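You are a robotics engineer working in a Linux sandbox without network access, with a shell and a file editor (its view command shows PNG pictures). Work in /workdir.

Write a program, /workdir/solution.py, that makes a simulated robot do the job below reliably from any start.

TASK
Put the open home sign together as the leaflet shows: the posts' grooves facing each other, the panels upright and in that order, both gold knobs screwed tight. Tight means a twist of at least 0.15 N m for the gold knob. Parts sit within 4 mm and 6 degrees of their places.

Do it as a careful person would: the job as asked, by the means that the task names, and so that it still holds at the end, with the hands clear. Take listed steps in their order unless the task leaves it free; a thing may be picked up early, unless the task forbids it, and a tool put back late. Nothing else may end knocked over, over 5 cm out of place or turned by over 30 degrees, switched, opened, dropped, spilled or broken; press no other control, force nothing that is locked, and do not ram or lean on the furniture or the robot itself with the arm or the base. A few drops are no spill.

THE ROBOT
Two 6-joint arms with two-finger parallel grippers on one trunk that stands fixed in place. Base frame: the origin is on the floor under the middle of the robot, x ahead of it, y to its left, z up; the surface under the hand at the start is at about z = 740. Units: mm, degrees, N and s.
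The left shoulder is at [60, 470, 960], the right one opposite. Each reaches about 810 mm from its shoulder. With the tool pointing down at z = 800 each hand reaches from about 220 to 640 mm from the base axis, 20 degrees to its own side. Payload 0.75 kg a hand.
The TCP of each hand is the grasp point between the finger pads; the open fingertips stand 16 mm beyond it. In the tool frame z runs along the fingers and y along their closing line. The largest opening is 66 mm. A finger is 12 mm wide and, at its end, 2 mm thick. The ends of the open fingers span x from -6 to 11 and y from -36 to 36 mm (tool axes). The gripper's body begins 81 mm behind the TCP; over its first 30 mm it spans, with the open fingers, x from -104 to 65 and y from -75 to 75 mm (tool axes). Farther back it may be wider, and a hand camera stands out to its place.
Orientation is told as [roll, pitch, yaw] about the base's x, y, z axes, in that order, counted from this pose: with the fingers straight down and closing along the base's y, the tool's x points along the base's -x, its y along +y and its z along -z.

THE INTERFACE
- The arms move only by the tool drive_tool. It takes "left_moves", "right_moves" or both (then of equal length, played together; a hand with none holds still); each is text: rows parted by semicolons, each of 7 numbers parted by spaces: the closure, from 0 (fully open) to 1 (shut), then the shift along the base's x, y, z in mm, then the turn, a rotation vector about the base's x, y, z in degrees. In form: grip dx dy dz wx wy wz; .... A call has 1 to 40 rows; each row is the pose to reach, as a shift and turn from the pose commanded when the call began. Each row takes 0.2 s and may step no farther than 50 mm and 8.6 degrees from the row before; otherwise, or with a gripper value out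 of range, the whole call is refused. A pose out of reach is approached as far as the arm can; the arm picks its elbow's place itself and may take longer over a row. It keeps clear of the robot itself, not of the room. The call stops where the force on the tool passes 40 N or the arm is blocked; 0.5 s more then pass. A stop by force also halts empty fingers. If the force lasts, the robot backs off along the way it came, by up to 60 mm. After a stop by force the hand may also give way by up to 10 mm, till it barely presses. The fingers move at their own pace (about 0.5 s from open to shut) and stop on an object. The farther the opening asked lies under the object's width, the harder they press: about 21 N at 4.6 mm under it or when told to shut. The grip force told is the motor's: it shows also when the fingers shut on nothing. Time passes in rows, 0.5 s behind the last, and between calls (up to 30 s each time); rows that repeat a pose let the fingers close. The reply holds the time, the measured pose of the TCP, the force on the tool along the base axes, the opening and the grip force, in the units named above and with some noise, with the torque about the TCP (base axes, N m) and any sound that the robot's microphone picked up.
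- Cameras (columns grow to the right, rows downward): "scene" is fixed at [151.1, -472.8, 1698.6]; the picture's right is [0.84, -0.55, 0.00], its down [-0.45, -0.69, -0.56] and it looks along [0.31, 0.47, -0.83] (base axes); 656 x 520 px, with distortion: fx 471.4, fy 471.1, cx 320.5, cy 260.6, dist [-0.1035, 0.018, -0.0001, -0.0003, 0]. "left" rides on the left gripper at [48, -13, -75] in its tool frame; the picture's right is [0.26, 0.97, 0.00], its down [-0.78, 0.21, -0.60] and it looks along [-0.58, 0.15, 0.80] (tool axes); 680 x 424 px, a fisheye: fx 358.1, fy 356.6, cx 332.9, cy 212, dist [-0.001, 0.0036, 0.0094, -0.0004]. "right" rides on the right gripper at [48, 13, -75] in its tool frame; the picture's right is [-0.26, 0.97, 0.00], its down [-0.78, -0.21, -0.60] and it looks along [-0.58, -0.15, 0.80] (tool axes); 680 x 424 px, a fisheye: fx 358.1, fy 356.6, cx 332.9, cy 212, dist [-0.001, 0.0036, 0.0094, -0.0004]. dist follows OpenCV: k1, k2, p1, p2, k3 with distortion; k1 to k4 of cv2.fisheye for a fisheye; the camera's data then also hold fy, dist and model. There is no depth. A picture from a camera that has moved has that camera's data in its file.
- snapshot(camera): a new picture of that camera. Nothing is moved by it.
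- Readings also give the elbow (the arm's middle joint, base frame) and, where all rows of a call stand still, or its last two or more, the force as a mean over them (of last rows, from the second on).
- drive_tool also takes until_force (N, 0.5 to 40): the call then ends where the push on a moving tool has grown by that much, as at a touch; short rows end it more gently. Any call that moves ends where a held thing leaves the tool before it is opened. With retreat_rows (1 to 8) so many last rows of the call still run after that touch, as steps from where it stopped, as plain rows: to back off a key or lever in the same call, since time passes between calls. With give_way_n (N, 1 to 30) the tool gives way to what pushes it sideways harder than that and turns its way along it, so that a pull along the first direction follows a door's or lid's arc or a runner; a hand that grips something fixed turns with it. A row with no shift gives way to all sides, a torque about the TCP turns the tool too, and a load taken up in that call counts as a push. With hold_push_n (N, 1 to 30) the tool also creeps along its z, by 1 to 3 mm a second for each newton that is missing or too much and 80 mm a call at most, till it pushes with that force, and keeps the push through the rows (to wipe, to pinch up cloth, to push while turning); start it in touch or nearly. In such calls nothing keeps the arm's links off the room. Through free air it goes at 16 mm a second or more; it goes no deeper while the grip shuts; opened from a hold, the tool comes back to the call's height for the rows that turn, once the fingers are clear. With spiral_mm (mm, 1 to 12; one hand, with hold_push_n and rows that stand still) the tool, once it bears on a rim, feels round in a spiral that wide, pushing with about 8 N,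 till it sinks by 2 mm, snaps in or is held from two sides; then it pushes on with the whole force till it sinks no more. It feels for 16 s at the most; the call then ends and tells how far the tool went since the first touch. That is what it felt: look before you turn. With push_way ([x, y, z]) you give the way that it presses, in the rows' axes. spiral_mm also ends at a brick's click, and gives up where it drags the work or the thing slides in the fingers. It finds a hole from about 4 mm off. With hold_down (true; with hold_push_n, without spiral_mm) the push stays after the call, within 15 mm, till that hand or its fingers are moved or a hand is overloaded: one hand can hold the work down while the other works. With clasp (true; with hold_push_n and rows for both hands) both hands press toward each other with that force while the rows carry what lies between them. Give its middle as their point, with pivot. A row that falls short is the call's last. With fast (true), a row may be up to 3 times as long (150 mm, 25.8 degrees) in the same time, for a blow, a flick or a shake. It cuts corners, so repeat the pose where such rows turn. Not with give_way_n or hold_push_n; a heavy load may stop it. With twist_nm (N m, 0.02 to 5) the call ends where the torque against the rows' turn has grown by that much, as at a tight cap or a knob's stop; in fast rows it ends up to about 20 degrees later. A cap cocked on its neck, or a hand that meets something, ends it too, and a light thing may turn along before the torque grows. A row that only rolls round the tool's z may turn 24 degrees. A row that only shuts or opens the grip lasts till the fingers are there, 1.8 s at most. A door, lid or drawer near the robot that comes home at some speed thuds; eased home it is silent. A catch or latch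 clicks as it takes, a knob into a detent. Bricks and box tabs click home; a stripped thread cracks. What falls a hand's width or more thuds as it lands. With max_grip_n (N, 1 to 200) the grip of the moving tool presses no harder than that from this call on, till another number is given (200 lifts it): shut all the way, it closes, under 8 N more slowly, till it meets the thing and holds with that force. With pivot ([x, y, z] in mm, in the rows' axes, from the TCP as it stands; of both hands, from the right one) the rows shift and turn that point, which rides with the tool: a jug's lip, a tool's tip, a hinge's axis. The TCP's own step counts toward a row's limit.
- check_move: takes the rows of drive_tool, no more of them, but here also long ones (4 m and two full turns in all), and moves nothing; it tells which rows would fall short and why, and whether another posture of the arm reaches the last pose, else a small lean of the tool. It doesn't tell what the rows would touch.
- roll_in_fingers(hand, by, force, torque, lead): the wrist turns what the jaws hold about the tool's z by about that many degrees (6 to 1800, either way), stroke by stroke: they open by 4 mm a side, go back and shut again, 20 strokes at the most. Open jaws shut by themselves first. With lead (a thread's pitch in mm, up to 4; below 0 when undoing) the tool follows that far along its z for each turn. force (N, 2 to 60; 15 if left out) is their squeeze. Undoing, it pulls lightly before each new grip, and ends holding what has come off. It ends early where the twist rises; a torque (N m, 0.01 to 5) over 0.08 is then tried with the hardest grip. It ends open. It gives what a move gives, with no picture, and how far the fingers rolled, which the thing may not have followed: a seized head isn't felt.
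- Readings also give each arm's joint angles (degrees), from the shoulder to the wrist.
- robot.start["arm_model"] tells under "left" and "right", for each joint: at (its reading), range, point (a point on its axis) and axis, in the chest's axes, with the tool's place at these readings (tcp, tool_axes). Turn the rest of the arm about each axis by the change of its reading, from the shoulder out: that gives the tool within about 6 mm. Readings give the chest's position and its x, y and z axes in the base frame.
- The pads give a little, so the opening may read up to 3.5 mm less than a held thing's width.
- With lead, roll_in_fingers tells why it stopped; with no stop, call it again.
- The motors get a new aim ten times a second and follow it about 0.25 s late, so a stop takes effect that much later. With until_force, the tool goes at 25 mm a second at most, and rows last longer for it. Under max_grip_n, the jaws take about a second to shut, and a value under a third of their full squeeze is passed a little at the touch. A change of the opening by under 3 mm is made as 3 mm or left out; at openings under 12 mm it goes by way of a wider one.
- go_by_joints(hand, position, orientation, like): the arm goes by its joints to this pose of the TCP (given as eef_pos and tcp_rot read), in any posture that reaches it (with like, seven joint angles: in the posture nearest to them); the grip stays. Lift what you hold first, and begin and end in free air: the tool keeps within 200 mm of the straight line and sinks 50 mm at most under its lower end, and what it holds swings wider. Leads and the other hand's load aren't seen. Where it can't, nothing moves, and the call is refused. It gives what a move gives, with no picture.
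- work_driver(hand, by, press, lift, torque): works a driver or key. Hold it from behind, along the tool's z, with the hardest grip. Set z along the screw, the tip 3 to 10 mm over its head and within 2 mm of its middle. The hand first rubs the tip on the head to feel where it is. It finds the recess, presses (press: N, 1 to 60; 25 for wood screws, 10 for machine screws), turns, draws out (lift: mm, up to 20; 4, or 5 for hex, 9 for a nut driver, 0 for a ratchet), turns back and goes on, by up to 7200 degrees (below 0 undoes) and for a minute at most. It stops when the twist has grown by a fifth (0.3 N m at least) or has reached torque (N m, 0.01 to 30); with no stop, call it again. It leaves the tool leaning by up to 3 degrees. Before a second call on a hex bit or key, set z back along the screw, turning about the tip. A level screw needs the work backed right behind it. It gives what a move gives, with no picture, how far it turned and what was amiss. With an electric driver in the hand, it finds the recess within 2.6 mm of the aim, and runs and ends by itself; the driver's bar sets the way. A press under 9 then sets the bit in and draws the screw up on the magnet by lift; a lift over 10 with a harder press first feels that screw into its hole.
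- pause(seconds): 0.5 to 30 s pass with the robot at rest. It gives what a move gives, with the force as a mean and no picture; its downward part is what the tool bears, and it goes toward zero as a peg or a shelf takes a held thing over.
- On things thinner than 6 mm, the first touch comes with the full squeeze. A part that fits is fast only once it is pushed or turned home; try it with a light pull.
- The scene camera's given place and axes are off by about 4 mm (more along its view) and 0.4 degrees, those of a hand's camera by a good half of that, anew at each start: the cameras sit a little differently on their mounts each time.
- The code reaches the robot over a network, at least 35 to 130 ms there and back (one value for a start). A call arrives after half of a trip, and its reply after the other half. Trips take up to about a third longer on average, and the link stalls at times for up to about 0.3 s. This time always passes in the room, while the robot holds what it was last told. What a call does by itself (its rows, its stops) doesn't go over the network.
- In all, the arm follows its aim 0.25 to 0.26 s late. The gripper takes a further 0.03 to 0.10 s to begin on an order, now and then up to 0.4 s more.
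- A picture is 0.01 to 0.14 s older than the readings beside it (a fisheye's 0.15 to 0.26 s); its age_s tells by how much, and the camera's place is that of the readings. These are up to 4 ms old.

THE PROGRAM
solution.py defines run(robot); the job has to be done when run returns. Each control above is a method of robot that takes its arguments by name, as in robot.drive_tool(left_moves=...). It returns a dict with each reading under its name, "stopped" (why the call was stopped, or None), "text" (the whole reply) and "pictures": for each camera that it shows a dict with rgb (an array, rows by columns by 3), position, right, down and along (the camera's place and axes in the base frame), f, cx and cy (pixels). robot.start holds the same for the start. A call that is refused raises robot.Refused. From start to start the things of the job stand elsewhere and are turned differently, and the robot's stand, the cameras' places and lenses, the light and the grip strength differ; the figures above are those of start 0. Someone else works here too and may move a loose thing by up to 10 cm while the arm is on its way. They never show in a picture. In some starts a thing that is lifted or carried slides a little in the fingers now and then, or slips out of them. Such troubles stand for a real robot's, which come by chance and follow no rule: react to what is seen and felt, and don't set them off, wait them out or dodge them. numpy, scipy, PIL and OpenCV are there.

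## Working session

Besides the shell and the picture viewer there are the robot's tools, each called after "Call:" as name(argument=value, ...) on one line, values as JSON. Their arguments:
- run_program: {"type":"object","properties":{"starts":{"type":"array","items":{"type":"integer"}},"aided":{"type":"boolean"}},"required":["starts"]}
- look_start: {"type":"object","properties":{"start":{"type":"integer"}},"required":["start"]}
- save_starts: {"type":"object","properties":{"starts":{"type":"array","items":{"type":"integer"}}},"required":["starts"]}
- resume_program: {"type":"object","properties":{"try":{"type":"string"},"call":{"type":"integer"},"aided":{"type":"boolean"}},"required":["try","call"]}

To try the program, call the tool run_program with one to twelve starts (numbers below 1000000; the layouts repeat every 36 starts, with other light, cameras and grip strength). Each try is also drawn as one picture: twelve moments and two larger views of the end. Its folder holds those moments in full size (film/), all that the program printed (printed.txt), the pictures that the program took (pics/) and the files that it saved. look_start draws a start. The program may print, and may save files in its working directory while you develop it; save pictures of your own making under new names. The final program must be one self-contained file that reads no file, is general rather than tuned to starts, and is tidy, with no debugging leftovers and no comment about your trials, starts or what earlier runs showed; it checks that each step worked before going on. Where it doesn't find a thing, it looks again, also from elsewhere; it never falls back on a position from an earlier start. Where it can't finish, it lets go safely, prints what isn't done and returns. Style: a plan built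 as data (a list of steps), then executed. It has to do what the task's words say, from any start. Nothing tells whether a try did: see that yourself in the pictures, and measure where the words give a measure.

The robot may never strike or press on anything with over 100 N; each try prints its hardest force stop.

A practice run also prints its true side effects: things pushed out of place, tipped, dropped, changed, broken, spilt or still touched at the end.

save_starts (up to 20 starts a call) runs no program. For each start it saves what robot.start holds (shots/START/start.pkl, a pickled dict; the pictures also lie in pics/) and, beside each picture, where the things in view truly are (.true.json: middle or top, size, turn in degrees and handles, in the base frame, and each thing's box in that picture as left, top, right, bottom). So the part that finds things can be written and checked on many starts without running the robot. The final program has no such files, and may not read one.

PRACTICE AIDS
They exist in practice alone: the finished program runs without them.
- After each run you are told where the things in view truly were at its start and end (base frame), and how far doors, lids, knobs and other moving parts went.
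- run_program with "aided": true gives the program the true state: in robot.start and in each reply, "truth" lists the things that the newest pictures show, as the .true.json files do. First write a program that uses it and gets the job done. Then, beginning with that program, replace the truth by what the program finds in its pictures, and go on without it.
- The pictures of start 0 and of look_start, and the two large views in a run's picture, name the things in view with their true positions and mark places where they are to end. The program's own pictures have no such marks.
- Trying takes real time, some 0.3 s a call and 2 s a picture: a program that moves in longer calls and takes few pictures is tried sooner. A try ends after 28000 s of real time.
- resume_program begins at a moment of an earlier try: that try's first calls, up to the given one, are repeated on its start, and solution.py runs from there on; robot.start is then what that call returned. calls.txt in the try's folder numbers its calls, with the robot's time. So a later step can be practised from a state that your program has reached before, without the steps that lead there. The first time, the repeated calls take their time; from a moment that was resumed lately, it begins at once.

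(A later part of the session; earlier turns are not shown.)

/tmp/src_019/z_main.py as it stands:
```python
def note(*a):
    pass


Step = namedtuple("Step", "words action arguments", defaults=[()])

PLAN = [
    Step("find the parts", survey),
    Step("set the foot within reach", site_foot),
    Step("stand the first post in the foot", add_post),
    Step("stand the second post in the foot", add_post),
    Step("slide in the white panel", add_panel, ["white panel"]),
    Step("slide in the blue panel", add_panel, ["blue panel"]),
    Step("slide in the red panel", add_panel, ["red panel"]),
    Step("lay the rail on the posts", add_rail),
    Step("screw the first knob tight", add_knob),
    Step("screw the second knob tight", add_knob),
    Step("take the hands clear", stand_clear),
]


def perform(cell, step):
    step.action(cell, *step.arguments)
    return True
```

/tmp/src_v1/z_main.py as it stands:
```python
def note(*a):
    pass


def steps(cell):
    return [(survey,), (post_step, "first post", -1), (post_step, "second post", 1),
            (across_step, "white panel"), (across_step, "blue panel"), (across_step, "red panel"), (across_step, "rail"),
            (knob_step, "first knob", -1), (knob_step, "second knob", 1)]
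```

```bash
cd /workdir && cat src/f_arm.py src/g_cell.py
```

```text
# ---------------------------------------------------------------- moving an arm

class Arm(Node):
    """An arm. As a node it is the tool's true pose: the readings, corrected by their estimated errors.

    The joints rest off their command by their sag and by friction against the way they came.
    Moves allow for both, and what is left over corrects the arm's idea of its own command.
    """

    PLAY = spread(0.35, 0.06)
    SAG = np.array([0, 0.145, 0.11, 0, 0, 0]) * DEG
    FRICTION = np.array([0.125, 0.25, 0.3, 0.15, 0.19, 0.12]) * DEG
    FRICTION_BY_LOAD = np.array([0, 0.065, 0, 0, 0, 0]) * DEG
    USUAL_LOAD = np.array([0, 6.5, 3.4, 0, 0, 0])
    STRETCH, SLACK = 599.0, -4.5

    def __init__(self, cell, side):
        belief, start = cell.belief, cell.robot.start
        super().__init__(belief, None, np.eye(4), self.PLAY)
        self.cell, self.side, self.link = cell, side, Linkage(start, side)
        self.base = Node(belief, None, frame(self.link.shoulder), spread(2.5, 0.22))
        self.offsets = Numbers(belief, np.array([1.3, 0.7, 1.0, 3.0, 1.5, 3.5]) * DEG)
        self.flex = Numbers(belief, np.array([0, 0.05, 0.25, 0.5, 0.5, 0]) * DEG)
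        reading, picture = pose_from_reading(start, side), start["pictures"][side]
        self.camera = Camera(belief, side, picture, self, inverse(reading) @ camera_pose(picture),
                             spread((1.9, 1.9, 3.2), 0.25))
        self.q = self.link.joints(reading)
        self.opening = start[side + "_gripper_width"]
        self.closure = 1 - min(self.opening / FULL_OPENING, 1)
        self.held, self.reserved, self.twist = None, [], 0.0
        self.lose_command()

    def __repr__(self):
        return self.side + " arm"

    @property
    def other(self):
        return self.cell.arms[SIDES[self.side == "left"]]

    def errors(self, q):
        return self.offsets.value + self.flex.value * (self.link.load(q) - self.USUAL_LOAD)

    def links(self, q):
        """True frames of the upper arm, the forearm and the tool at these readings."""
        stand = self.base.value @ frame(-self.link.shoulder)
        upper, fore, _, tool = self.link.links(q + self.errors(q))
        return stand @ upper, stand @ fore, stand @ tool @ self.value

    @property
    def pose(self):
        return self.links(self.q)[2]

    def twists(self):
        points, lines = self.link.axes(self.q + self.errors(self.q))
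        joints = np.vstack([np.cross(points, lines).T, lines.T])
        out = self.base.twists()
        out[:, self.offsets.part] = joints
        out[:, self.flex.part] = joints * (self.link.load(self.q) - self.USUAL_LOAD)
        out[:, self.part] = adjoint(self.pose)
        return out

    def unbent(self, poses):
        return frame(self.link.shoulder) @ inverse(self.base.value) @ poses @ inverse(self.value)

    def joints(self, pose):
        """The readings at which the tool truly has this pose."""
        q = self.link.joints(self.unbent(pose))
        return q - self.errors(q - self.offsets.value)

    def spare(self, poses):
        """How far inside the arm's reach the poses lie, in mm; a degree of a joint counts as four."""
        poses = self.unbent(poses)
        return np.minimum(self.STRETCH - self.link.span(poses),
                          self.link.margin(self.link.joints(poses) - self.offsets.value) * 4 / DEG)

    def reaches(self, poses, spare=0.0):
        return self.spare(poses) > spare

    def bodies(self, q=None):
        upper, fore, tool = self.links(self.q if q is None else q)
        return [(self, upper, UPPER_ARM), (self, fore, FOREARM), (self, tool, HAND)] + [
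            (self, tool @ frame((0, sign * self.opening / 2, 0)), FINGERS[sign]) for sign in (1, -1)]

    def read(self, reply):
        q = self.link.joints(pose_from_reading(reply, self.side))
        kept = np.exp(-np.abs(q - self.q) @ (500, 500, 400, 200, 200, 100) / 300)
        self.value = moved(np.eye(4), gap(np.eye(4), self.value) * kept)
        self.belief.fade(self.part, kept, self.PLAY)
        self.loosen(spread(0.02, 0.01))
        self.q, self.opening = q, reply[self.side + "_gripper_width"]
        self.twist = -self.link.pose(q)[:3, 2] @ reply[self.side + "_torque"]

    def lag(self, q, way, push=0.0):
        load = self.link.load(q, push)
        return way * (self.FRICTION + self.FRICTION_BY_LOAD * np.abs(load)) - self.SAG * load

    def lose_command(self):
        self.command = self.q + self.lag(self.q, 0)
        self.command_doubt = np.full(6, 30.0)

    def drive(self, commands, **options):
        """Plays joint commands as rows of drive_tool. True if the twist that was asked for ended them."""
        first = gap(self.link.pose(self.command), self.link.pose(commands[0]))
        commands = [*np.linspace(self.command, commands[0], int(size(first / spread(25, 6))) + 2)[1:-1], *commands]
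        while commands:
            origin, rows = self.link.pose(self.command), []
            for command in commands[:40]:
                step = gap(origin, self.link.pose(command)) / spread(1, 1)
                if size(step[3:]) > 150:
                    break
                rows.append(" ".join(f"{number:.4f}" for number in (self.closure, *step)))
            reply = self.cell.call("drive_tool", **{self.side + "_moves": ";".join(rows)}, **options)
            self.command, commands = commands[len(rows) - 1], commands[len(rows):]
            stop = reply["stopped"] or ("out of reach" if "out of reach" in reply["text"] else "")
            if "torque grew" in stop:
                self.command = self.q
                return True
            if stop:
                self.lose_command()
                raise Trouble(f"the {self} stopped: {stop}")
        return False

    def spaced(self, path, pace):
        """Joint rows along a path, about pace mm apart, starting and ending gently."""
        path = np.vstack([np.linspace(a, b, 9)[:-1] for a, b in zip(path, path[1:])] + [path[-1]])
        poses = [self.link.pose(q) for q in path]
        steps = [gap(a, b) for a, b in zip(poses, poses[1:])]
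        along = np.cumsum([0] + [max(size(step[:3]) / pace, size(step[3:]) / (min(pace / 5, 6) * DEG), 1e-6)
                                 for step in steps])
        count = int(np.ceil(along[-1])) + 2
        marks = np.cumsum(np.minimum(np.minimum(np.arange(count) + 1, count - np.arange(count)), 2.5))
        return np.array([np.interp(marks / marks[-1] * along[-1], along, column) for column in path.T]).T

    def follow(self, path, pace=36.0, free=True):
        """Goes along joint readings. In free air, where it ends up tells where the command lies."""
        way, turned_at, commands = np.zeros(6), self.q, []
        for q in self.spaced([self.q, *path], pace):
            moving = np.abs(q - turned_at) > 0.04 * DEG
            way, turned_at = np.where(moving, np.sign(q - turned_at), way), np.where(moving, q, turned_at)
            commands.append(q + self.lag(q, way))
        goal = path[-1]
        self.drive(commands + [commands[-1]] * 2 + [goal + self.lag(goal, 0)] * free)
        if free:
            gain = np.abs(way) * self.command_doubt / (self.command_doubt + 1)
            self.command = self.command + gain * (self.q - goal)
            self.command_doubt = self.command_doubt * (1 - gain) + 0.1

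    def line(self, goal):
        """Joint readings along the straight way to a pose."""
        start = self.pose
        step = gap(start, goal)
        count = int(max(size(step[:3]) / 12, size(step[3:]) / (4 * DEG))) + 1
        return [self.joints(moved(start, step * k / count)) for k in range(1, count + 1)]

    def slide(self, goal, pace=12.0, free=True):
        if not self.reaches(goal, self.SLACK - 0.5):
            raise Trouble(f"the {self} can't reach that far")
        self.follow(self.line(goal), pace, free)

    def miss(self, goal, points):
        """How far these points of the tool lie from where the goal has them; height counts less."""
        return np.linalg.norm((carry(goal, points) - carry(self.pose, points)) * (1, 1, 0.3), axis=1).max()

    def aim(self, goal, points=(PAD,), tolerance=0.8):
        """Corrects till the points are in place. The joints move in small jerks, so it may take some goes."""
        for attempt in range(12):
            if self.miss(goal, points) < tolerance * (1 + attempt / 10):
                return
            self.slide(goal, 6.0)

    def roll(self, angle, step, **options):
        """Turns the last joint alone. True if the twist ended it."""
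        angles = np.linspace(self.command[5], angle, int(abs(angle - self.command[5]) / step) + 2)[1:]
        twisted = self.drive([np.r_[self.command[:5], angle] for angle in angles], **options)
        if twisted:
            self.relax()
        return twisted

    def relax(self, push=0.0):
        """Sets the command to what holds the arm where it is, pressing down with so many N and no more."""
        self.drive([self.q + self.lag(self.q, 0, push)] * 2)

    def grip(self, opening):
        self.closure = 1 - opening / FULL_OPENING
        self.drive([self.command] * 3)
# ---------------------------------------------------------------- ways through free air

class Room:
    """Tells how far an arm, with what it holds, keeps from everything else."""

    def __init__(self, arm, ignore=(), opening=None, loaded=True):
        self.arm, cell = arm, arm.cell
        half = (arm.opening if opening is None else opening) / 2
        tool = [ARM_SKINS[2]] + [FINGER_SKINS[sign] + (0, sign * half, 0) for sign in (1, -1)]
        if arm.held and loaded:
            tool.append(carry(arm.held.value, SKINS[arm.held.kind]))
        self.skins = ARM_SKINS[0], ARM_SKINS[1], np.vstack(tool)
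        self.obstacles = [(inverse(thing.pose), thing.hull, 25.0 * (thing.kind == "leaflet"))
                          for thing in cell.known() if thing is not arm.held and thing not in ignore]
        self.obstacles.append((np.eye(4), DECK, 8.0))
        if arm.other not in ignore:
            self.obstacles += [(inverse(pose), solid, 15.0) for q in [arm.other.q, *arm.other.reserved]
                               for _, pose, solids in arm.other.bodies(q) for solid in solids]
        self.middles = np.array([carry(inverse(into), solid.middle) for into, solid, _ in self.obstacles])
        self.radii = np.array([solid.radius + extra for _, solid, extra in self.obstacles])
        self.floor = -np.inf if "table" in ignore else TABLE_Z

    def clearance(self, q, enough=40.0):
        least = enough
        for pose, own in zip(self.arm.links(q), self.skins):
            points = carry(pose, own)
            low, high = points.min(0), points.max(0)
            least = min(least, low[2] - self.floor)
            apart = np.linalg.norm(self.middles - np.clip(self.middles, low, high), axis=1) - self.radii
            for k in np.flatnonzero(apart < least):
                into, solid, extra = self.obstacles[k]
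                least = min(least, solid.distance(carry(into, points)).min() - extra)
        return least

    def passes(self, start, end, margin):
        """Whether the way keeps the margin; next to its ends it may keep as little as these do."""
        length = np.abs(end - start) @ (550, 550, 450, 250, 250, 120)
        shares = np.linspace(0, 1, int(length / 18) + 3)[1:-1]
        first, last = self.clearance(start, margin), self.clearance(end, margin)
        needed = np.minimum(margin, np.minimum(first + 0.1 * shares * length, last + 0.1 * (1 - shares) * length)) - 1
        return all(self.clearance(start + (end - start) * shares[k], margin) > needed[k]
                   for k in np.argsort(np.abs(shares - 0.5)))

    def retreats(self, q):
        """Postures higher up and drawn in from this one."""
        pose, out = self.arm.links(q)[2], np.array([np.cos(q[0]), np.sin(q[0]), 0])
        poses = np.array([shifted(pose, UP * up - out * back) for up, back in
                          [(50, 0), (120, 0), (120, 70), (220, 40), (200, 150), (300, 150), (20, 90), (280, 280)]])
        return [q] + [self.arm.joints(pose) for pose in poses[self.arm.reaches(poses)]]

    def route(self, goal, margin=22.0):
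        """Joint readings to pass on the way to the goal, or None."""
        start, checked = self.arm.q, {}

        def passes(a, b):
            key = a.tobytes() + b.tobytes()
            if key not in checked:
                checked[key] = self.clearance(b, margin) > min(margin, self.clearance(goal)) - 1 and self.passes(a, b, margin)
            return checked[key]

        def length(way):
            return sum(size((b - a) * (5, 5, 4, 2, 2, 1)) for a, b in zip(way, way[1:]))

        leaving, coming = self.retreats(start), self.retreats(goal)
        ways = [[start, a, b, goal] for a in leaving for b in coming]
        ways += [[start, a, np.r_[a[:5], b[5]], b, goal] for a in leaving[1:] for b in coming]
        ways += [[start, a, np.r_[b[:5], a[5]], b, goal] for a in leaving for b in coming[1:]]
        for way in sorted(ways, key=length):
            legs = [(a, b) for a, b in zip(way, way[1:]) if a is not b]
            if all(passes(a, b) for a, b in legs[:1] + legs[:0:-1]):
                return [b for _, b in legs]
        return None


# ---------------------------------------------------------------- the robot and its table

PARTS = {"leaflet": "leaflet", "stand": "stand", "block": "block", "foot": "foot", "rail": "rail",
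         "first knob": "knob", "second knob": "knob", "first post": "post", "second post": "post",
         **{name: name for name in PANELS}}


class Cell:
    """The robot, the things before it, and the looking that keeps their poses up to date."""

    def __init__(self, robot):
        self.robot, self.belief, self.random = robot, Belief(), np.random.default_rng(0)
        self.arms = {side: Arm(self, side) for side in SIDES}
        data = robot.start["pictures"]["scene"]
        self.scene = Camera(self.belief, "scene", data, None, camera_pose(data), spread((3.5, 3.5, 5), 0.42))
        self.things = {name: Thing(self.belief, name, kind) for name, kind in PARTS.items()}
        self.table = None

    def __getitem__(self, name):
        return self.things[name]

    def known(self):
        return [thing for thing in self.things.values() if thing.known]

    def missing(self):
        return [thing for thing in self.things.values() if not thing.known]

    def outlined(self):
        return [thing for thing in self.known() if thing.kind != "leaflet"]

    def family(self, thing):
        return [thing] + [other for other in self.known() if other.parent is thing]

    def bodies(self):
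        bodies = [(thing, thing.pose, thing.solids) for thing in self.known()]
        bodies += [body for arm in self.arms.values() for body in arm.bodies()] + [(None, np.eye(4), [DECK])]
        return bodies + [(None, np.eye(4), [self.table])] * (self.table is not None)

    def call(self, name, **arguments):
        reply = getattr(self.robot, name)(**arguments)
        for arm in self.arms.values():
            arm.read(reply)
        return reply

    # ------------------------------------------------------------ moving

    def go(self, arm, pose):
        """Takes the tool to a pose by a clear way; the other arm makes room if it has to."""
        goal = arm.joints(pose)
        room = Room(arm)
        way = room.route(goal) if room.clearance(goal) > 2 else None
        if way is None and not arm.other.held and not self.parked(arm.other):
            self.park(arm.other)
            return self.go(arm, pose)
        way = way or room.route(goal, 8.0)
        if way is None:
            raise Trouble(f"no clear way for the {arm}")
        arm.follow(way, 24.0 if arm.held else 36.0)

    def parked(self, arm):
        return np.abs(arm.joints(self.folded(arm)) - arm.q).max() < 10 * DEG

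    def folded(self, arm, heading=60, radius=220, height=90):
        """The tool's pose by the shoulder, turned outward by so many degrees."""
        outward = about_z(heading * DEG * np.sign(arm.link.shoulder[1]))
        return frame(arm.link.shoulder + outward @ (radius, 0, height), outward @ TOOL_DOWN)

    def park(self, arm, pose=None):
        goal = arm.joints(self.folded(arm) if pose is None else pose)
        if np.abs(goal - arm.q).max() > 10 * DEG:
            room = Room(arm)
            way = room.route(goal) or room.route(goal, 5.0)
            if way is None:
                raise Trouble(f"no clear way back for the {arm}")
            arm.follow(way)

    def open_wide(self, arm):
        """Opens empty fingers, where there is room, so that they hide less."""
        if not arm.held and arm.closure > 0.05 and Room(arm, opening=FULL_OPENING).clearance(arm.q) > 3:
            arm.grip(FULL_OPENING)

    # ------------------------------------------------------------ looking

    def snapshot(self, camera):
        self.call("pause", seconds=0.5)
        return Picture(camera, self.robot.snapshot(camera=camera.name)["pictures"][camera.name]["rgb"])

    def fit(self, picture, things):
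        """Takes in a picture. Gives the things that it confirms, and those that aren't near their believed place."""
        belief, astray, tried = self.belief, [], []
        start, prior = belief.values(), belief.cov
        while things:
            posterior, matches = match(belief, picture, things, self.bodies, self.random)
            shown = [thing for thing in things if matches[thing].points >= 8]
            doubtful = [thing for thing in shown if matches[thing].share < 0.85 and not thing.seated and thing not in tried]
            tried += doubtful
            jolted = self.jolted(picture, posterior, {thing: matches[thing] for thing in doubtful})
            misfits = [thing for thing in shown if matches[thing].share < 0.45]
            if not jolted and not misfits:
                belief.cov = posterior
                return [thing for thing in shown if matches[thing].share > 0.6], astray
            belief.restore(start)
            belief.cov = prior
            for thing, value in jolted.items():
                thing.value = value
                thing.jolt()
            start = belief.values()
            if not jolted:
                astray, things = astray + misfits, [thing for thing in things if thing not in misfits]
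        return [], astray

    def jolted(self, picture, cov, matches):
        """New values for those of the things that suit the picture clearly better after a jolt."""
        belief, values, found = self.belief, self.belief.values(), {}
        for thing, before in matches.items():
            if thing.parent not in found:
                belief.cov = cov.copy()
                thing.jolt()
                after = match(belief, picture, self.family(thing), self.bodies, self.random)[1][thing]
                gain = (after.share - before.share) * min(after.points, before.points)
                if after.share > max(0.7, before.share + 0.1) and gain > 6:
                    found[thing] = thing.value
                    note("jolted", thing, before, after, gap(values[belief.nodes.index(thing)], thing.value) / spread(1, 1))
                belief.restore(values)
        return found

    def look(self, camera):
        """Takes a picture, looks in it for what was moved or is missing, and gives the things it confirms."""
        picture = self.snapshot(camera)
        if camera is self.scene:
            find_table(self, picture)
        seen, astray = self.fit(picture, self.outlined())
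        if seen or camera is self.scene:
            for thing in self.things.values():
                if thing.known and thing.kind == "knob" and self.inside_another(thing):
                    self.forget(thing)
                if thing.parent is None and (thing in astray or not thing.known) and find(self, picture, thing):
                    seen += self.family(thing)
        for thing in seen:
            thing.checked = thing.known and (thing.checked or camera is not self.scene)
        return seen

    def inside_another(self, thing):
        return thing.parent is None and any(other.hull.distance(carry(inverse(other.pose), thing.place + 6 * UP)) < 3
                                            for other in self.outlined() if other is not thing and other.parent is None)

    def forget(self, thing):
        note("FORGET", thing)
        for member in self.family(thing):
            member.known = member.checked = False

    def viewpoints(self, arm, focus, farthest=420):
        """Tool poses in reach from which the hand's camera looks at the focus, past the fingers."""
        count, mount = 700, arm.camera.value
        bearings, dips = self.random.uniform(0, 2 * np.pi, count), self.random.uniform(15, 80, count) * DEG
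        distances, aims = self.random.uniform(150, farthest, count), self.random.uniform(36, 56, count) * DEG
        poses = []
        for bearing, dip, distance, aim in zip(bearings, dips, distances, aims):
            sight = about_z(bearing) @ about_y(dip)[:, 0]
            axes = about_z(bearing) @ about_y(dip + aim - np.pi / 2) @ TOOL_DOWN
            poses.append(frame(focus - sight * distance - axes @ mount[:3, 3], axes))
        poses = np.array(poses)
        poses = poses[arm.reaches(poses, 20) & (np.linalg.norm((poses[:, :3, 3] - arm.link.shoulder)[:, :2], axis=1) > 230)]
        return poses if len(poses) > 8 or farthest > 700 else self.viewpoints(arm, focus, farthest + 100)

    def take_view(self, arm, focus, wanted, margin=30.0):
        """Looks at the focus from where a picture will tell most about the wanted quantities."""
        room, here, things = Room(arm), arm.q, self.outlined()
        cov = self.belief.cov.copy()
        self.belief.fade(arm.part, 0.0, arm.PLAY)
        root, self.belief.cov = self.belief.root(), cov
        wanted, views = wanted @ root, []
        for pose in self.viewpoints(arm, focus):
            q = arm.joints(pose)
            if len(views) < 30 and room.clearance(q, margin + 1) > margin:
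                arm.q = q
                outline = Outline(arm.camera, things, self.bodies())
                information = np.eye(root.shape[1]) + (outline.information(root) if len(outline.own) > 5 else 0)
                arm.q = here
                doubt = np.sqrt(np.trace(wanted @ np.linalg.solve(information, wanted.T)))
                views.append((doubt * (1 + 0.03 * np.abs(q - here).sum()), q))
        for _, q in sorted(views, key=lambda view: view[0])[:5]:
            way = room.route(q)
            if way:
                arm.follow(way)
                self.open_wide(arm)
                return self.look(arm.camera)
        return []

    def doubt(self, wanted):
        return np.sqrt(np.einsum("ij,jk,ik->i", wanted, self.belief.cov, wanted).max())
```

```bash
cd /workdir && sed -n 1,330p src/j_skills.py
```

```text
# ---------------------------------------------------------------- getting to know the table

def calibrate(cell, arm, views):
    """Looks at the table from several sides, which tells the errors of the arm and of its camera."""
    unknowns = np.eye(len(cell.belief.cov))
    wanted = np.vstack([unknowns[arm.offsets.part] * 200, unknowns[arm.camera.part][:3]])
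    near = [thing for thing in cell.outlined() if thing.parent is None]
    near.sort(key=lambda thing: (thing.kind == "knob", size(thing.place - arm.link.shoulder)))
    good = 0
    for attempt in range(views * 2):
        focus = near[attempt % min(3, len(near))].place
        good += bool(cell.take_view(arm, focus, wanted, 40.0 if good else 70.0))
        if good == views:
            return
    raise Trouble(f"the camera of the {arm} doesn't find the table's things")


def overview(cell):
    """Looks at the table with the scene camera; the arms fold so that they hide least of what it hasn't seen yet."""
    eye = cell.scene.place
    rays = unit(np.array(list(itertools.product(range(260, 700, 40), range(-520, 521, 40), [TABLE_Z + 20]))) - eye)
    unseen = np.ones(len(rays), bool)
    for _ in range(3):
        covered = np.zeros(len(rays), bool)
        for arm in cell.arms.values():
            poses = [cell.folded(arm, *posture) for posture in itertools.product(range(-30, 91, 15), (150, 260, 380), (90, 190))]
            poses = [pose for pose in poses if abs(pose[1, 3]) < 670 and arm.reaches(pose, 15)]
            hidden = np.array([np.isfinite(cast(eye, rays, arm.bodies(arm.joints(pose)))[0]) for pose in poses])
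            best = np.argmin(hidden @ (unseen + 0.2) + [0.01 * pose[0, 3] for pose in poses])
            cell.park(arm, poses[best])
            covered |= hidden[best]
        cell.look(cell.scene)
        unseen &= covered
        if not cell.missing():
            return


def look_at(cell, focus):
    arm = min(cell.arms.values(), key=lambda arm: size(arm.link.shoulder - focus))
    cell.park(arm.other)
    wanted = np.eye(len(cell.belief.cov))[arm.offsets.part]
    for thing in cell.outlined():
        if size(thing.place - focus) < 1:
            wanted = thing.slopes(arm, thing.hull.points)
    return cell.take_view(arm, focus, wanted, 50.0)


def search(cell):
    """Looks with the hands' cameras for what is missing, and at what only the scene camera has shown."""
    places = [np.array([x, y, TABLE_Z]) for x in (400, 580) for y in (0, 250, -250, 450, -450)]
    for _ in range(16):
        unchecked = [thing for thing in cell.outlined() if thing.parent is None and not thing.checked]
        if unchecked:
            if not any(unchecked[0] in look_at(cell, unchecked[0].place) for _ in range(3)):
                cell.forget(unchecked[0])
        elif cell.missing() and places:
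            look_at(cell, places.pop(0))
    missing = [thing for thing in cell.missing() if thing.kind != "leaflet"]
    if missing:
        raise Trouble(f"not to be found: {missing}")


def survey(cell):
    overview(cell)
    if not cell.outlined():
        raise Trouble("the scene camera shows none of the parts")
    for arm in cell.arms.values():
        cell.park(arm.other)
        calibrate(cell, arm, 5)
    search(cell)


# ---------------------------------------------------------------- taking a part

def unsettle(thing):
    """Allows for a thing on the table, and what carries it, having moved a little."""
    (thing.parent or thing).loosen(spread((3, 3, 0), (0, 0, 0 if thing.kind == "knob" else 1.5)))
    if thing.parent:
        thing.loosen(spread((1.5 if thing.kind in PANELS else 0.3, 0.3, 0.2), 0.5))


def backed(tool, by):
    return tool @ frame((0, 0, -by))


def lift(arm, height, pace=6.0):
    """Raises the tool that far, or as far as it can go."""
    heights = np.linspace(height, 0, 12)
    reached = arm.reaches(np.array([raised(arm.pose, height) for height in heights]), arm.SLACK)
    if reached.any():
        arm.slide(raised(arm.pose, heights[reached.argmax()]), pace)


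def apart(first, second):
    """A measure in mm for how much two poses differ."""
    return size(gap(first, second) * (1, 1, 1, 100, 100, 100))


def come_close(cell, arm, thing, grasp):
    """Brings the hand before the thing and makes sure of the thing's pose. False if it has been moved."""
    before = thing.pose
    cell.park(arm.other)
    cell.go(arm, backed(before @ grasp, 70 if arm.reaches(backed(before @ grasp, 70)) else 45))
    cell.open_wide(arm)
    unsettle(thing)
    seen = cell.look(arm.camera)
    pad = carry(grasp, [PAD, PAD + (30, 0, 0)])
    for _ in range(3):
        wanted = thing.slopes(arm, pad)
        if thing in seen and cell.doubt(wanted) < 0.9:
            break
        seen = cell.take_view(arm, carry(thing.pose, pad[0]), wanted)
    if thing not in seen:
        if thing.parent is None and thing.kind in HANDLING:
            cell.forget(thing)
        raise Trouble(f"the {thing} is not to be seen")
    return apart(before, thing.pose) < 15


def reach_for(cell, arm, thing, grasp, opening):
    """Brings the fingers, opened that far, to 25 mm before their pose on the thing."""
    if size((inverse(thing.pose @ grasp) @ arm.pose)[:2, 3]) > 20 or apart(arm.pose, thing.pose @ grasp) > 100:
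        cell.go(arm, backed(thing.pose @ grasp, 45))
    arm.grip(opening)
    arm.slide(backed(thing.pose @ grasp, 25))


def grips(arm, kind):
    return abs(arm.opening - HANDLING[kind].width + 1.5) < 3.0


def take(cell, arm, thing, grasp):
    """Grips the thing and lifts it clear of what holds it."""
    holder, opening = thing.parent, HANDLING[thing.kind].opening
    reach_for(cell, arm, thing, grasp, opening)
    arm.slide(backed(thing.pose @ grasp, 3), 8.0)
    arm.aim(backed(thing.pose @ grasp, 3), tolerance=0.7)
    arm.slide(thing.pose @ grasp, 4.0)
    arm.grip(0)
    note("gripped", thing, arm.opening, arm.miss(thing.pose @ grasp, [PAD]))
    if not grips(arm, thing.kind):
        arm.grip(opening)
        arm.slide(backed(arm.pose, 45))
        raise Trouble(f"the fingers didn't close on the {thing}")
    arm.held, thing.home, thing.seated = thing, (holder, thing.value), False
    thing.hang_on(arm)
    thing.loosen(spread((0.5, 1.5, 0.5), (1.5, 1.0, 2.0)), grasp)
    thing.expect(arm, grasp, spread((np.inf, 0.3, np.inf), (0.6, np.inf, 0.6)))
    lift(arm, max(clear_height(thing.kind, holder) - thing.place[2], 10))
    thing.jolt(0.4)
    if holder:
        holder.loosen(spread((1.5, 1.5, 0), (0, 0, 0.7)))
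    cell.look(arm.camera)


# ---------------------------------------------------------------- putting a part in its place

def tool_for(thing, pose):
    """The tool's pose that puts the held thing at this one."""
    return pose @ inverse(thing.value)


def standing_posts(cell):
    posts = [thing for thing in cell.family(cell["foot"]) if thing.kind == "post"]
    return sorted(posts, key=lambda post: post.value[0, 3])


Stage = namedtuple("Stage", "height shift tilt checked", defaults=(0.0, 0.0, 0.0, False))


class Berth:
    """Where a held part is to go: a pose in a holder, or on the table if there is no holder."""

    def __init__(self, cell, thing, holder, place):
        self.thing, self.holder, self.place = thing, holder, place
        self.on_posts = holder is cell["foot"] and thing.kind != "post"
        self.in_grooves = self.on_posts and thing.kind in PANELS
        self.points = np.zeros((1, 3))
        if thing.kind not in ("post", "knob"):
            self.points = np.array([(-SOCKET_X, 0, 0), (SOCKET_X, 0, 0)])
        self.guides = [holder] * len(self.points)
        if self.on_posts:
            self.guides = [standing_posts(cell)[int(x > 0)] for x in carry(place, self.points)[:, 0]]

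    def pose(self, stage=Stage()):
        """The part's pose at a stage of its way in; it follows the tops of the posts that guide the part."""
        place = self.place
        if self.on_posts:
            tops = np.array([carry(post.value, UP * POST_HEIGHT) for post in self.guides])
            yaw = np.arctan2(*(tops[-1] - tops[0])[1::-1]) if len(tops) > 1 else yaw_of(place)
            place = flat(*tops.mean(0)[:2], place[2, 3], yaw)
        place = place @ frame((stage.shift, 0, stage.height), about_y(stage.tilt))
        return place if self.holder is None else self.holder.pose @ place

    def tool(self, stage=Stage()):
        return tool_for(self.thing, self.pose(stage))

    def ways_in(self):
        """Lists of stages: clear above the berth, just before it, and then into it.

        A panel has half a millimetre of play between the grooves. So one corner goes in first, with room
        to spare, and leans its post outward, which makes room for the other corner.
        """
        kind = self.thing.kind
        hover, mouth = (height(kind, self.holder) - self.pose()[2, 3] for height in (clear_height, mouth_height))
        if not self.in_grooves:
            end = 5.0 * (kind == "knob")
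            return [[Stage(hover), Stage(mouth + 3), Stage(max(mouth - 16, end), checked=True), Stage(end)]]
        end = min(shortfall(kind, inverse(self.thing.value)), mouth - 16)
        return [[Stage(hover), Stage(mouth + 11, -1.8 * lead, 4 * DEG * lead), Stage(mouth, -1.8 * lead, 4 * DEG * lead, True),
                 Stage(mouth, 2.6 * lead, 4 * DEG * lead), Stage(mouth - 7, 2.3 * lead, 0.0, True), Stage(mouth - 16),
                 Stage(end)] for lead in (1, -1)]

    def offsets(self, stage=Stage()):
        return carry(self.thing.pose, self.points) - carry(self.pose(stage), self.points)

    def slopes(self):
        return np.array([self.thing.slopes(guide, [point]) for guide, point in zip(self.guides, self.points)])

    def view(self, cell, arm, slopes):
        return cell.take_view(arm, carry(self.thing.pose, self.points.mean(0)), np.vstack(slopes))


def size_up(cell, arm, berth):
    """Has the other hand look till it is sure how the held part lies to its berth."""
    thing, good = arm.held, 0
    thing.jolt(0.25)
    unsettle(berth.holder)
    for post in berth.guides * berth.on_posts:
        post.loosen(spread(0.1, 0.3))
    for attempt in range(8):
        seen = berth.view(cell, arm.other, berth.slopes()[:, :2])
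        good += thing in seen and bool({berth.holder, *berth.guides} & set(seen))
        doubt = cell.doubt(np.vstack(berth.slopes()[:, :2]))
        note("view", thing, thing in seen, doubt)
        if good >= 2 and doubt < 0.3 + 0.07 * attempt:
            return
        if thing not in seen and attempt % 2:
            thing.jolt()
    raise Trouble(f"can't see how the {thing} lies to its place")


def lower(arm, tool):
    """Lowers the tool bit by bit to this pose. False if it gets stuck on the way."""
    start = arm.pose
    step = gap(start, raised(tool, -0.7))
    count = int(abs(step[2]) / (4.5 if abs(step[2]) < 25 else 18)) + 1
    for k in range(1, count + 1):
        goal = moved(start, step * k / count)
        arm.slide(goal, 4.0, free=False)
        if arm.place[2] > goal[2, 3] + 4.2:
            note("stuck", step[2] * k / count, gap(goal, arm.pose) / spread(1, 1))
            return False
    return True


def has_sunk(cell, arm, berth, stage):
    """Whether the other hand sees the held part down at this stage, rather than caught and turned."""
    arm.held.jolt(0.3)
    seen = cell.look(arm.other.camera)
    for _ in range(3):
        if arm.held in seen:
            note("sunk", berth.offsets(stage))
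            return berth.offsets(stage)[:, 2].max() < 3.6
        arm.held.jolt()
        seen = berth.view(cell, arm.other, berth.slopes()[:, 2:])
    return False


def way_in(arm, berth, attempt):
    """The way in that stretches the arm least; further attempts take turns."""
    ways = [(np.array([berth.tool(stage) for stage in way]), way) for way in berth.ways_in()]
    ways = [(arm.link.span(tools).max(), way) for tools, way in ways if arm.reaches(tools, arm.SLACK).all()]
    if not ways:
        raise Trouble(f"the place of the {berth.thing} is out of reach")
    return sorted(ways)[attempt // 2 % len(ways)][1]


def feel_in(cell, arm, berth, stages, asides):
    """Tries the way in, aiming aside by each of these in turn and against the arm's drift. True once the part is in."""
    first, points, drifts = stages[0], carry(arm.held.value, berth.points), [np.zeros(3)]
    for aside in asides:
        aside = aside - np.mean(drifts, 0)
        arm.aim(shifted(berth.tool(first), aside), points, 0.6)
        note("aimed", berth.offsets(first), aside)
        for stage in stages[1:]:
            if not lower(arm, shifted(berth.tool(stage), aside * (stage is stages[1]))):
                drifts.append(np.clip(berth.offsets(stage).mean(0) - aside, -2, 2) * (1, 1, 0))
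                break
            if stage.checked and not has_sunk(cell, arm, berth, stage):
                return False
        else:
            return True
        lift(arm, -berth.offsets(first)[:, 2].min())
    return False


def insert(cell, arm, berth):
    """Guides the held part into its berth, trying anew where it catches."""
    thing = arm.held
    for attempt in range(6):
        way = way_in(arm, berth, attempt)
        if apart(arm.pose, berth.tool(way[0])) > 12:
            cell.go(arm, berth.tool(way[0]))
        arm.reserved = [arm.joints(berth.tool(stage)) for stage in (way[2], way[-1])]
        size_up(cell, arm, berth)
        hover, *stages = way_in(arm, berth, attempt)
        if apart(arm.pose, berth.tool(hover)) > 20:
            continue
        radii = np.array([0, 0, 1, 1, 1, 1, 1]) * (1.1 + 0.6 * (attempt % 2)) if thing.kind == "post" else [0.7 * (attempt > 1)]
        asides = [about_z(2.4 * (attempt + k))[0] * radius for k, radius in enumerate(radii)]
        arm.aim(berth.tool(stages[0]._replace(height=hover.height - 2)), carry(thing.value, berth.points), 1.5)
        if feel_in(cell, arm, berth, stages, asides):
            return
        note("CAUGHT", thing)
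        lift(arm, hover.height - berth.offsets()[:, 2].min())
        thing.jolt(0.5)
    raise Trouble(f"the {thing} doesn't go into its place")


def let_go(cell, arm, berth):
    """Opens the fingers and draws them off the part, which is then taken to rest in its berth."""
    thing = berth.thing
    arm.relax()
    arm.grip(HANDLING[thing.kind].opening)
    arm.held, arm.reserved = None, []
    if berth.holder:
        thing.put(berth.holder, berth.place, SEATED)
    else:
        thing.put(None, berth.place, spread((3, 3, 0.1), (0.05, 0.05, 0 if thing.kind == "knob" else 2)))
```

```bash
cd /workdir && sed -n 331,640p src/j_skills.py; cat src/z_main.py
```

```text
    if berth.in_grooves:
        lift(arm, clear_height(thing.kind, berth.holder) + 18 - arm.place[2], 12.0)
    else:
        arm.slide(backed(arm.pose, 55 if thing.kind == "post" else 36), 10.0)
    cell.open_wide(arm)


def confirm(cell, berth, watchers):
    """Checks by looking that the part has come to rest in its berth."""
    thing = berth.thing
    corners = thing.hull.points if thing.kind != "knob" else berth.points
    for arm in watchers * 2:
        thing.put(berth.holder, berth.place, SEATED)
        thing.jolt(0.6)
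        if thing in berth.view(cell, arm, berth.slopes()):
            off = np.abs(carry(thing.value, corners) - carry(berth.place, corners)).mean(0).max()
            note("placed", thing, off, gap(berth.place, thing.value) / spread(1, 1))
            if off < 2.5:
                thing.put(berth.holder, berth.place, SEATED)
                return
    raise Trouble(f"the {thing} doesn't sit in its place")


def put_down(cell, arm, holder, place):
    berth = Berth(cell, arm.held, holder, place)
    if holder:
        insert(cell, arm, berth)
        let_go(cell, arm, berth)
        confirm(cell, berth, [arm.other, arm])
    else:
        cell.go(arm, berth.tool(Stage(25)))
        cell.look(arm.camera)
        arm.aim(berth.tool(Stage(10)), tolerance=1.5)
        lower(arm, berth.tool(Stage(-2)))
        let_go(cell, arm, berth)
        cell.look(arm.camera)


# ---------------------------------------------------------------- screwing a knob down

ROLL_BACK, ROLL_ON = -160 * DEG, 138 * DEG
TIGHT, BEARING_DOWN = 0.15, 14.0


def tighten(arm):
    """Turns on degree by degree against a stop, till the twist is ample or the fingers slip. Gives its peak."""
    twists, peak = [0.0], 0.0
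    for _ in range(9):
        arm.roll(arm.command[5] + DEG, DEG)
        twists.append(arm.twist)
        peak = max(peak, np.mean(twists[-2:]))
        if peak > 2.1 * TIGHT or (peak > 1.6 * TIGHT and np.mean(twists[-2:]) < peak - 0.03):
            break
    note("twists", np.array(twists) * 10)
    return peak


def stroke(arm):
    """Turns the gripped knob as far as the wrist goes. True if it comes to a stop and withstands the twist.

    The hand bears down meanwhile, or the thread would draw the post out of its socket.
    """
    arm.relax(BEARING_DOWN)
    for end in (ROLL_BACK + ROLL_ON) / 2, ROLL_ON:
        if arm.roll(end, 4 * DEG, twist_nm=0.7 * TIGHT) or arm.twist > TIGHT:
            return tighten(arm) > 1.5 * TIGHT
    return False


def set_on_stud(cell, arm, place):
    knob, foot = arm.held, cell["foot"]
    roll = arm.joints(tool_for(knob, foot.pose @ place))[5]
    berth = Berth(cell, knob, foot, place @ frame(axes=about_z(roll - ROLL_BACK - 6 * DEG)))
    insert(cell, arm, berth)
    arm.held, arm.reserved = None, []
    knob.put(foot, berth.place, spread((0.5, 0.5, 4), 0.3))
    return berth


def knob_tool(arm, berth, height=KNOB_GRIP_HEIGHT + 1.5):
    """The tool's pose on a knob on its stud, with the wrist turned all the way back."""
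    tool = berth.pose() @ frame(UP * height, TOOL_DOWN) @ frame(-PAD * UP)
    return tool @ frame(axes=about_z(ROLL_BACK - arm.joints(tool)[5]))


def grip_knob(arm, berth, *height):
    arm.relax()
    arm.grip(42)
    arm.roll(ROLL_BACK, 22 * DEG)
    arm.aim(knob_tool(arm, berth, *height), [PAD * UP], 0.9)
    arm.grip(0)
    note("stroke", arm.opening, arm.place - knob_tool(arm, berth)[:3, 3])


def screw_down(cell, arm, berth):
    """Turns the knob between the fingers down its stud, stroke by stroke, till it is tight.

    A stop that comes before the thread can have run out counts only if a higher grip meets it again.
    """
    knob, doubted = berth.thing, False
    if min(Room(arm, cell.family(berth.holder)).clearance(np.r_[arm.q[:5], roll]) for roll in np.arange(-3, 3.1, 0.5)) < 15:
        cell.park(arm.other)
    for count in range(16):
        if not grips(arm, "knob"):
            raise Trouble(f"the {knob} has come off its stud")
        tight = stroke(arm)
        if tight and (doubted or count * (ROLL_ON - ROLL_BACK) > 5.5 * 2 * np.pi):
            let_go(cell, arm, berth)
            confirm(cell, berth, [arm.other, arm])
            return
        doubted = tight
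        grip_knob(arm, berth, KNOB_GRIP_HEIGHT + 1.5 + 1.5 * doubted)
    raise Trouble(f"the {knob} doesn't get tight")


def screw_on_further(cell, knob):
    """Goes back to a knob that was left on its stud before it was known to be tight."""
    berth = Berth(cell, knob, cell["foot"], seat("knob", np.sign(knob.value[0, 3])))
    arm = cell.arms[SIDES[puts(cell, "knob", berth.pose()).min(1).argmin()]]
    grasp = inverse(knob.pose) @ knob_tool(arm, berth)
    come_close(cell, arm, knob, grasp)
    reach_for(cell, arm, knob, grasp, 42)
    grip_knob(arm, berth)
    screw_down(cell, arm, berth)
    knob.seated = True


# ---------------------------------------------------------------- towing the foot

FINGERTIP = np.array([3.0, 0.0, 14.0])


def tow_poses(cell, tow):
    """Tool poses along a tow, turned and tilted so that the hand has room; None if it has none."""
    arm, room = tow.arm, Room(tow.arm, (cell["foot"], *loose(cell, "knob"), tow.arm.other, "table"), 0.0)
    pins = spread_out(tow.states, np.array([(tow.end * SOCKET_X, 0)]))[:, 0]
    heading = np.arctan2(*(pins[0] - arm.link.shoulder[:2])[::-1])
    choices = []
    for tilt, yaw, skew in itertools.product((0, 8, 16, 23), range(0, 360, 90), (0, -18, 18)):
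        lean = about_z(heading) @ about_y(-tilt * DEG) @ about_z(-heading)
        poses = np.array([frame((*pin, TABLE_Z + FOOT_SIZE[2] - 13), lean @ about_z(state[2] + (yaw + skew) * DEG) @ TOOL_DOWN)
                          for pin, state in zip(pins, tow.states)]) @ frame(-FINGERTIP)
        if arm.reaches(poses, 7).all() and arm.reaches(backed(poses[[0, -1]], 45)).all():
            joints = np.array([arm.joints(pose) for pose in [*poses[::2], poses[-1]]])
            clearance = min(room.clearance(q, 35) for q in joints)
            if clearance > 14 and np.ptp(joints[:, 5]) < np.pi:
                choices.append(((tilt / 10) ** 2 - clearance / 8 + abs(skew) / 15, poses))
    return min(choices, key=lambda choice: choice[0])[1] if choices else None


def drag(cell, tow, poses):
    """Sets the shut fingertips into a socket and draws the foot along. The aim leads by what the arm trails."""
    arm, foot = tow.arm, cell["foot"]
    grasp = inverse(foot.pose) @ poses[0]
    if not come_close(cell, arm, foot, grasp):
        return
    reach_for(cell, arm, foot, grasp, 0)
    arm.aim(backed(foot.pose @ grasp, 19), [FINGERTIP], 1.5)
    arm.slide(foot.pose @ grasp, 5.0, free=False)
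    start, way = poses[0, :3, 3], np.sign(arm.joints(poses[-1]) - arm.q)
    length, course = size(poses[-1, :3, 3] - start), unit(poses[-1, :3, 3] - start)
    aim, done = start.copy(), 0
    note("seated", arm.place - start)
    for _ in range(len(poses) + 12):
        progress = (arm.place - start) @ course
        done = int(np.clip(round(progress / length * (len(poses) - 1)), 0, len(poses) - 1))
        if progress > length - 4 or arm.place[2] > start[2] + 10 or size(aim - arm.place) > 80:
            break
        aim += np.clip(start + course * min(progress + 16, length + 2) - arm.place, -16, 16)
        aim[2] = np.clip(aim[2], start[2] - 6, start[2])
        q = arm.joints(frame(aim, poses[done, :3, :3]))
        arm.drive(np.linspace(arm.command, q + arm.lag(q, way), 4)[1:])
        note("drag", progress, arm.place - start - course * ((arm.place - start) @ course), aim - arm.place)
    foot.put(None, poses_of(tow.states[done]), spread((6, 6, 0.1), (0.05, 0.05, 1 + 0.5 * done)))
    arm.relax()
    arm.slide(backed(arm.pose, 45))
    cell.open_wide(arm)
    for _ in range(3):
        if foot in cell.take_view(arm, foot.place, foot.slopes(arm, foot.hull.points)):
            note("towed", tow.states[0] / (1, 1, DEG), tow.states[done] / (1, 1, DEG), foot.place, yaw_of(foot.pose) / DEG)
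            return
    raise Trouble("the foot is not to be seen")


def site_foot(cell):
    """Tows the foot till the arms can reach all that is to be done on it."""
    for _ in range(20):
        siting = Siting(cell)
        here = siting.work(siting.state()[None], 3.0)[0]
        for cost, tows in siting.tows():
            if here < cost + 1.5:
                note("sited", here, cost)
                return
            tow = tows[0]._replace(states=tows[0].states[:16])
            poses = tow_poses(cell, tow)
            if poses is not None:
                break
        else:
            if np.isfinite(here):
                return
            raise Trouble("there is no way to get the foot within reach")
        note("plan", here, cost, [(t.arm.side, int(t.end), len(t.states) * 12 - 12) for t in tows])
        course = np.vstack([tow.states for tow in tows])
        in_the_way = [knob for knob, crossed in zip(siting.knobs, siting.crossed(course).any(0)) if crossed]
        if in_the_way:
            carry_on(cell, next(errand for errand in knob_errands(cell, course) if errand.thing in in_the_way), direct=False)
        else:
            drag(cell, tow, poses)
    raise Trouble("the foot doesn't get within reach")


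# ---------------------------------------------------------------- the steps of the job

def carry_on(cell, errand, direct=True):
    """Takes a part one move on, to its seat or to a stop on the way."""
    foot, thing, move = cell["foot"], errand.thing, errand.first_move(direct)
    note("move", thing, move.cost, move.arm, move.final, "tilt", np.arccos(-move.grasp[2, 2]) / DEG, move.grasp[:3, 3], move.goal[:3, 3])
    place = inverse(foot.pose) @ move.goal
    if not come_close(cell, move.arm, thing, move.grasp):
        note("MOVED", thing)
        return
    take(cell, move.arm, thing, move.grasp)
    if move.final and thing.kind == "knob":
        screw_down(cell, move.arm, set_on_stud(cell, move.arm, place))
    elif move.final or thing.kind == "post":
        put_down(cell, move.arm, foot, place)
    else:
        put_down(cell, move.arm, None, move.goal)
    thing.seated = move.final


def lay_ready(cell):
    """Moves the rail and the knobs to where an arm that reaches their seats can take them beside the sign."""
    for _ in range(8):
        errands = [errand for errand in [rail_errand(cell), *knob_errands(cell)] if errand.relayed < errand.direct]
        if not errands:
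            return
        carry_on(cell, min(errands, key=lambda errand: errand.relayed), direct=False)


def add_post(cell):
    posts, ends, feet = loose(cell, "post"), free_ends(cell, "post"), cell["foot"].pose[None]
    orders = post_orders(cell, {post: takes(cell, post) for post in posts}, ends, feet, 0.0)
    _, post, end = min(orders, key=lambda order: min(order[0][0], 50) - 99 * (order[1].parent is cell["foot"]))
    carry_on(cell, Errand(cell, post, [seat("post", end)]))


def add_panel(cell, name):
    """The panels all face one way: the first one settles which."""
    seated = [cell[other] for other in PANELS if cell[other].seated]
    quarters = 2 * int(seated[0].value[0, 0] < 0) if seated else np.argmin(
        panel_work(cell, {other: takes(cell, cell[other]) for other in PANELS}, cell["foot"].pose, 0.0)) * 2
    carry_on(cell, Errand(cell, cell[name], [seat(name, 0, quarters)]))


def add_rail(cell):
    carry_on(cell, rail_errand(cell))


def add_knob(cell):
    started = [knob for knob in loose(cell, "knob") if knob.parent is cell["foot"]]
    if started:
        screw_on_further(cell, started[0])
    else:
        carry_on(cell, min(knob_errands(cell), key=lambda errand: errand.cost))


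# ---------------------------------------------------------------- after a mishap

def draw_back(cell, arm):
    """Takes an empty hand off whatever it is at."""
    arm.relax()
    if arm.closure == 1 and arm.opening > 2:
        arm.grip(min(arm.opening + 22, FULL_OPENING))
    if Room(arm).clearance(arm.q) < 20:
        goals = [backed(arm.pose, by) for by in (55, 40, 25, 10) if arm.reaches(backed(arm.pose, by), arm.SLACK)]
        arm.slide(goals[0] if goals else arm.pose, 8.0)


def put_back(cell, arm):
    """Returns a held part to where it was taken from."""
    thing, foot = arm.held, cell["foot"]
    holder, place = thing.home
    arm.relax()
    if abs(carry(inverse(foot.pose), thing.place)[1]) < 20:
        lift(arm, max(clear_height(thing.kind, foot) - thing.place[2], 0))
    thing.jolt(0.5)
    cell.look(arm.camera)
    put_down(cell, arm, holder, place)


def recover(cell):
    """Empties the hands and looks the table over again."""
    for arm in cell.arms.values():
        arm.reserved = []
        if arm.held and not grips(arm, arm.held.kind):
            arm.held.put(None, arm.held.pose, spread(0, 0))
            arm.held.known, arm.held = False, None
        if not arm.held:
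            draw_back(cell, arm)
    for arm in cell.arms.values():
        if arm.held:
            put_back(cell, arm)
    for thing in cell.outlined():
        unsettle(thing)
    overview(cell)
    search(cell)
def note(*a):
    pass


# ---------------------------------------------------------------- the plan

# A step with parts is repeated till that many of that kind sit in the sign; the others are done once.
Step = namedtuple("Step", "words action arguments kind count", defaults=((), None, 1))

PLAN = [
    Step("find the parts", survey),
    Step("set the foot within reach", site_foot),
    Step("lay the rail and the knobs ready", lay_ready),
    Step("stand the first post in the foot", add_post, (), "post", 1),
    Step("stand the second post in the foot", add_post, (), "post", 2),
    Step("lay ready what the posts were in the way of", lay_ready),
    Step("slide in the white panel", add_panel, ["white panel"], "white panel"),
    Step("slide in the blue panel", add_panel, ["blue panel"], "blue panel"),
    Step("slide in the red panel", add_panel, ["red panel"], "red panel"),
    Step("lay the rail on the posts", add_rail, (), "rail"),
    Step("screw the first knob tight", add_knob, (), "knob", 1),
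    Step("screw the second knob tight", add_knob, (), "knob", 2),
    Step("take the hands clear", overview),
]


def perform(cell, step):
    """Does one step, recovering from a few mishaps. True once it is done."""
    mishaps, upset = 0, False
    for _ in range(14):
        try:
            if upset or (cell.table and any(thing.kind in HANDLING for thing in cell.missing())):
                recover(cell)
            upset = False
            step.action(cell, *step.arguments)
            if step.kind is None or sum(thing.seated for thing in cell.known() if thing.kind == step.kind) >= step.count:
                return True
        except (Trouble, cell.robot.Refused, np.linalg.LinAlgError) as trouble:
            note("TROUBLE", trouble)
            mishaps, upset = mishaps + 1, True
            if mishaps > 4:
                break
    return False
```

```bash
cd /workdir && for s in 12 13 14 15 16 17 18 19 20 21 22 23; do echo "== $s: $(grep -c CAUGHT runs/023_start$s/notes.txt) caught; calls $(wc -l < runs/023_start$s/calls.txt)"; grep -E "TROUBLE|FORGET" runs/023_start$s/notes.txt | cut -c1-150 | head -8; done; cat dev/harness.py
```

```text
== 12: 0 caught; calls 950
[683] TROUBLE the second knob doesn't sit in its place
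[755] TROUBLE the second knob has come off its stud
[832] TROUBLE the second knob has come off its stud
[866] TROUBLE the second knob has come off its stud
== 13: 0 caught; calls 724
[54] TROUBLE the fingers didn't close on the second knob
== 14: 2 caught; calls 850
[744] TROUBLE the second knob has come off its stud
== 15: 0 caught; calls 643
== 16: 0 caught; calls 725
[653] TROUBLE the first knob doesn't sit in its place
== 17: 0 caught; calls 1001
[547] TROUBLE the first knob has come off its stud
[735] TROUBLE the second knob has come off its stud
== 18: 0 caught; calls 805
[444] TROUBLE the left arm stopped: stopped in row 7 (left hand): the held thing left the tool; the commanded pose is now the measured one
== 19: 0 caught; calls 697
== 20: 0 caught; calls 792
[48] TROUBLE the fingers didn't close on the second knob
== 21: 30 caught; calls 1185
[527] TROUBLE the rail doesn't go into its place
[693] TROUBLE the rail doesn't go into its place
[857] TROUBLE the rail doesn't go into its place
[1019] TROUBLE the rail doesn't go into its place
[1185] TROUBLE the rail doesn't go into its place
== 22: 0 caught; calls 840
[56] FORGET second knob
[83] TROUBLE not to be found: [second knob]
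[135] TROUBLE not to be found: [second knob]
== 23: 0 caught; calls 717
import pickle, traceback, base64, zlib, time
np.set_printoptions(precision=1,suppress=True,linewidth=200)
class Rec:
    def __init__(s,r,start): s.r=r; s.start=start; s.log=[]; s.Refused=r.Refused; s.truth=r.start.get('truth'); s.t=0
    def __getattr__(s,n):
        def f(**kw):
            o=getattr(s.r,n)(**kw); s.truth=o.get('truth') or s.truth; s.t=o.get('time_s',s.t)
            s.log.append((n,kw,{k:({c:{a:b for a,b in p.items() if a!='rgb'} for c,p in v.items()} if k=='pictures' else v) for k,v in o.items()})); return o
        return f
def note(*a): print('[%d]'%(len(REC.log)+BASE),*[('%.2f'%x if isinstance(x,float) else str(x).replace('\n','')) for x in a],flush=True)
def freeze(cell):
    r=cell.robot; cell.robot=None; memo={}
    for c in [cell.scene]+[a.camera for a in cell.arms.values()]: c.lens={k:v for k,v in c.lens.items() if k!='rgb'}
    ids={id(n):k for k,n in enumerate(cell.belief.nodes)}
    ref=lambda v:('node',ids[id(v)]) if id(v) in ids else tuple(map(ref,v)) if isinstance(v,tuple) else v
    st=dict(cov=cell.belief.cov,table=cell.table.points if cell.table else None,
        nodes=[{k:ref(v) for k,v in vars(n).items() if k not in('belief','cell','solids','hull','link')} for n in cell.belief.nodes],
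        extra={k:v for k,v in vars(cell).items() if isinstance(v,(int,float,str,bool))},
        start={k:({c:{a:(b if a!='rgb' else b.shape) for a,b in p.items()} for c,p in v.items()} if k=='pictures' else v) for k,v in r.start.items()})
    cell.robot=r; return pickle.dumps(st)
def thaw(data,robot):
    st=pickle.loads(data)
    for p in st['start']['pictures'].values(): p['rgb']=np.zeros(p['rgb'],np.uint8)
    rec=Rec(robot,st['start']); cell=Cell(rec); cell.belief.cov=st['cov']; vars(cell).update(st['extra'])
    if st['table'] is not None: cell.table=Solid(st['table'],TABLE,False)
    for n,d in zip(cell.belief.nodes,st['nodes']):
        de=lambda v:v if not isinstance(v,tuple) else cell.belief.nodes[v[1]] if isinstance(v[0],str) else tuple(map(de,v))
        for k,v in d.items(): setattr(n,k,de(v))
    return cell
_fit=Cell.fit; FITS=[]
def fit(self,picture,things):
    r=_fit(self,picture,things)
    if len(things)>4 or not r[0]:
        n=len(REC.log)+BASE; FITS.append((n,picture.camera.name,str(r)))
        th=[a.held for a in self.arms.values() if a.held]
        if th and REC.truth: note(picture.camera.name,held_error(self,th[0],REC.truth),th[0] in r[0])
        if r[1]: note('astray',picture.camera.name,r[1],'seen',len(r[0]))
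        cv2.imwrite('o%03d_%s.jpg'%(n,picture.camera.name),overlay(picture,2)[...,::-1],[1,88])
    return r
Cell.fit=fit
def run(robot):
    global REC,BASE
    BASE=0; first=0
    if RESUME: BASE,first,data=RESUME; cell=thaw(zlib.decompress(base64.b64decode(data)),robot)
    else: cell=Cell(Rec(robot,robot.start))
    REC=cell.robot; states={}; end='ALL DONE'; import io,contextlib; out=io.StringIO()
    with contextlib.redirect_stdout(out):
      try:
        for k,step in list(enumerate(PLAN))[first:LAST]:
            states[k]=(len(REC.log)+BASE,freeze(cell)); t0=time.process_time()
            note('STEP',k,step.words)
            if not perform(cell,step): end='GAVE UP at %d'%k; break
            if REC.truth and k==0: note(versus(cell,REC.truth))
            note('cpu %.0f t %.0f'%(time.process_time()-t0,REC.t))
        else: states[k+1]=(len(REC.log)+BASE,freeze(cell))
      except Exception as e: print(traceback.format_exc()[-1200:]); end='FAIL step %d call %d: %r'%(k,len(REC.log)+BASE,e)
    states['end']=(len(REC.log)+BASE,freeze(cell))
    pickle.dump((BASE,states,REC.log,FITS),open('log.pkl','wb')); t=out.getvalue(); open('notes.txt','w').write(t)
    print(end[:200],'| caught',t.count('CAUGHT'),'moved',t.count('MOVED'),'calls',len(REC.log),'tows',t.count('towed'),'trouble',t.count('TROUBLE'))
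```

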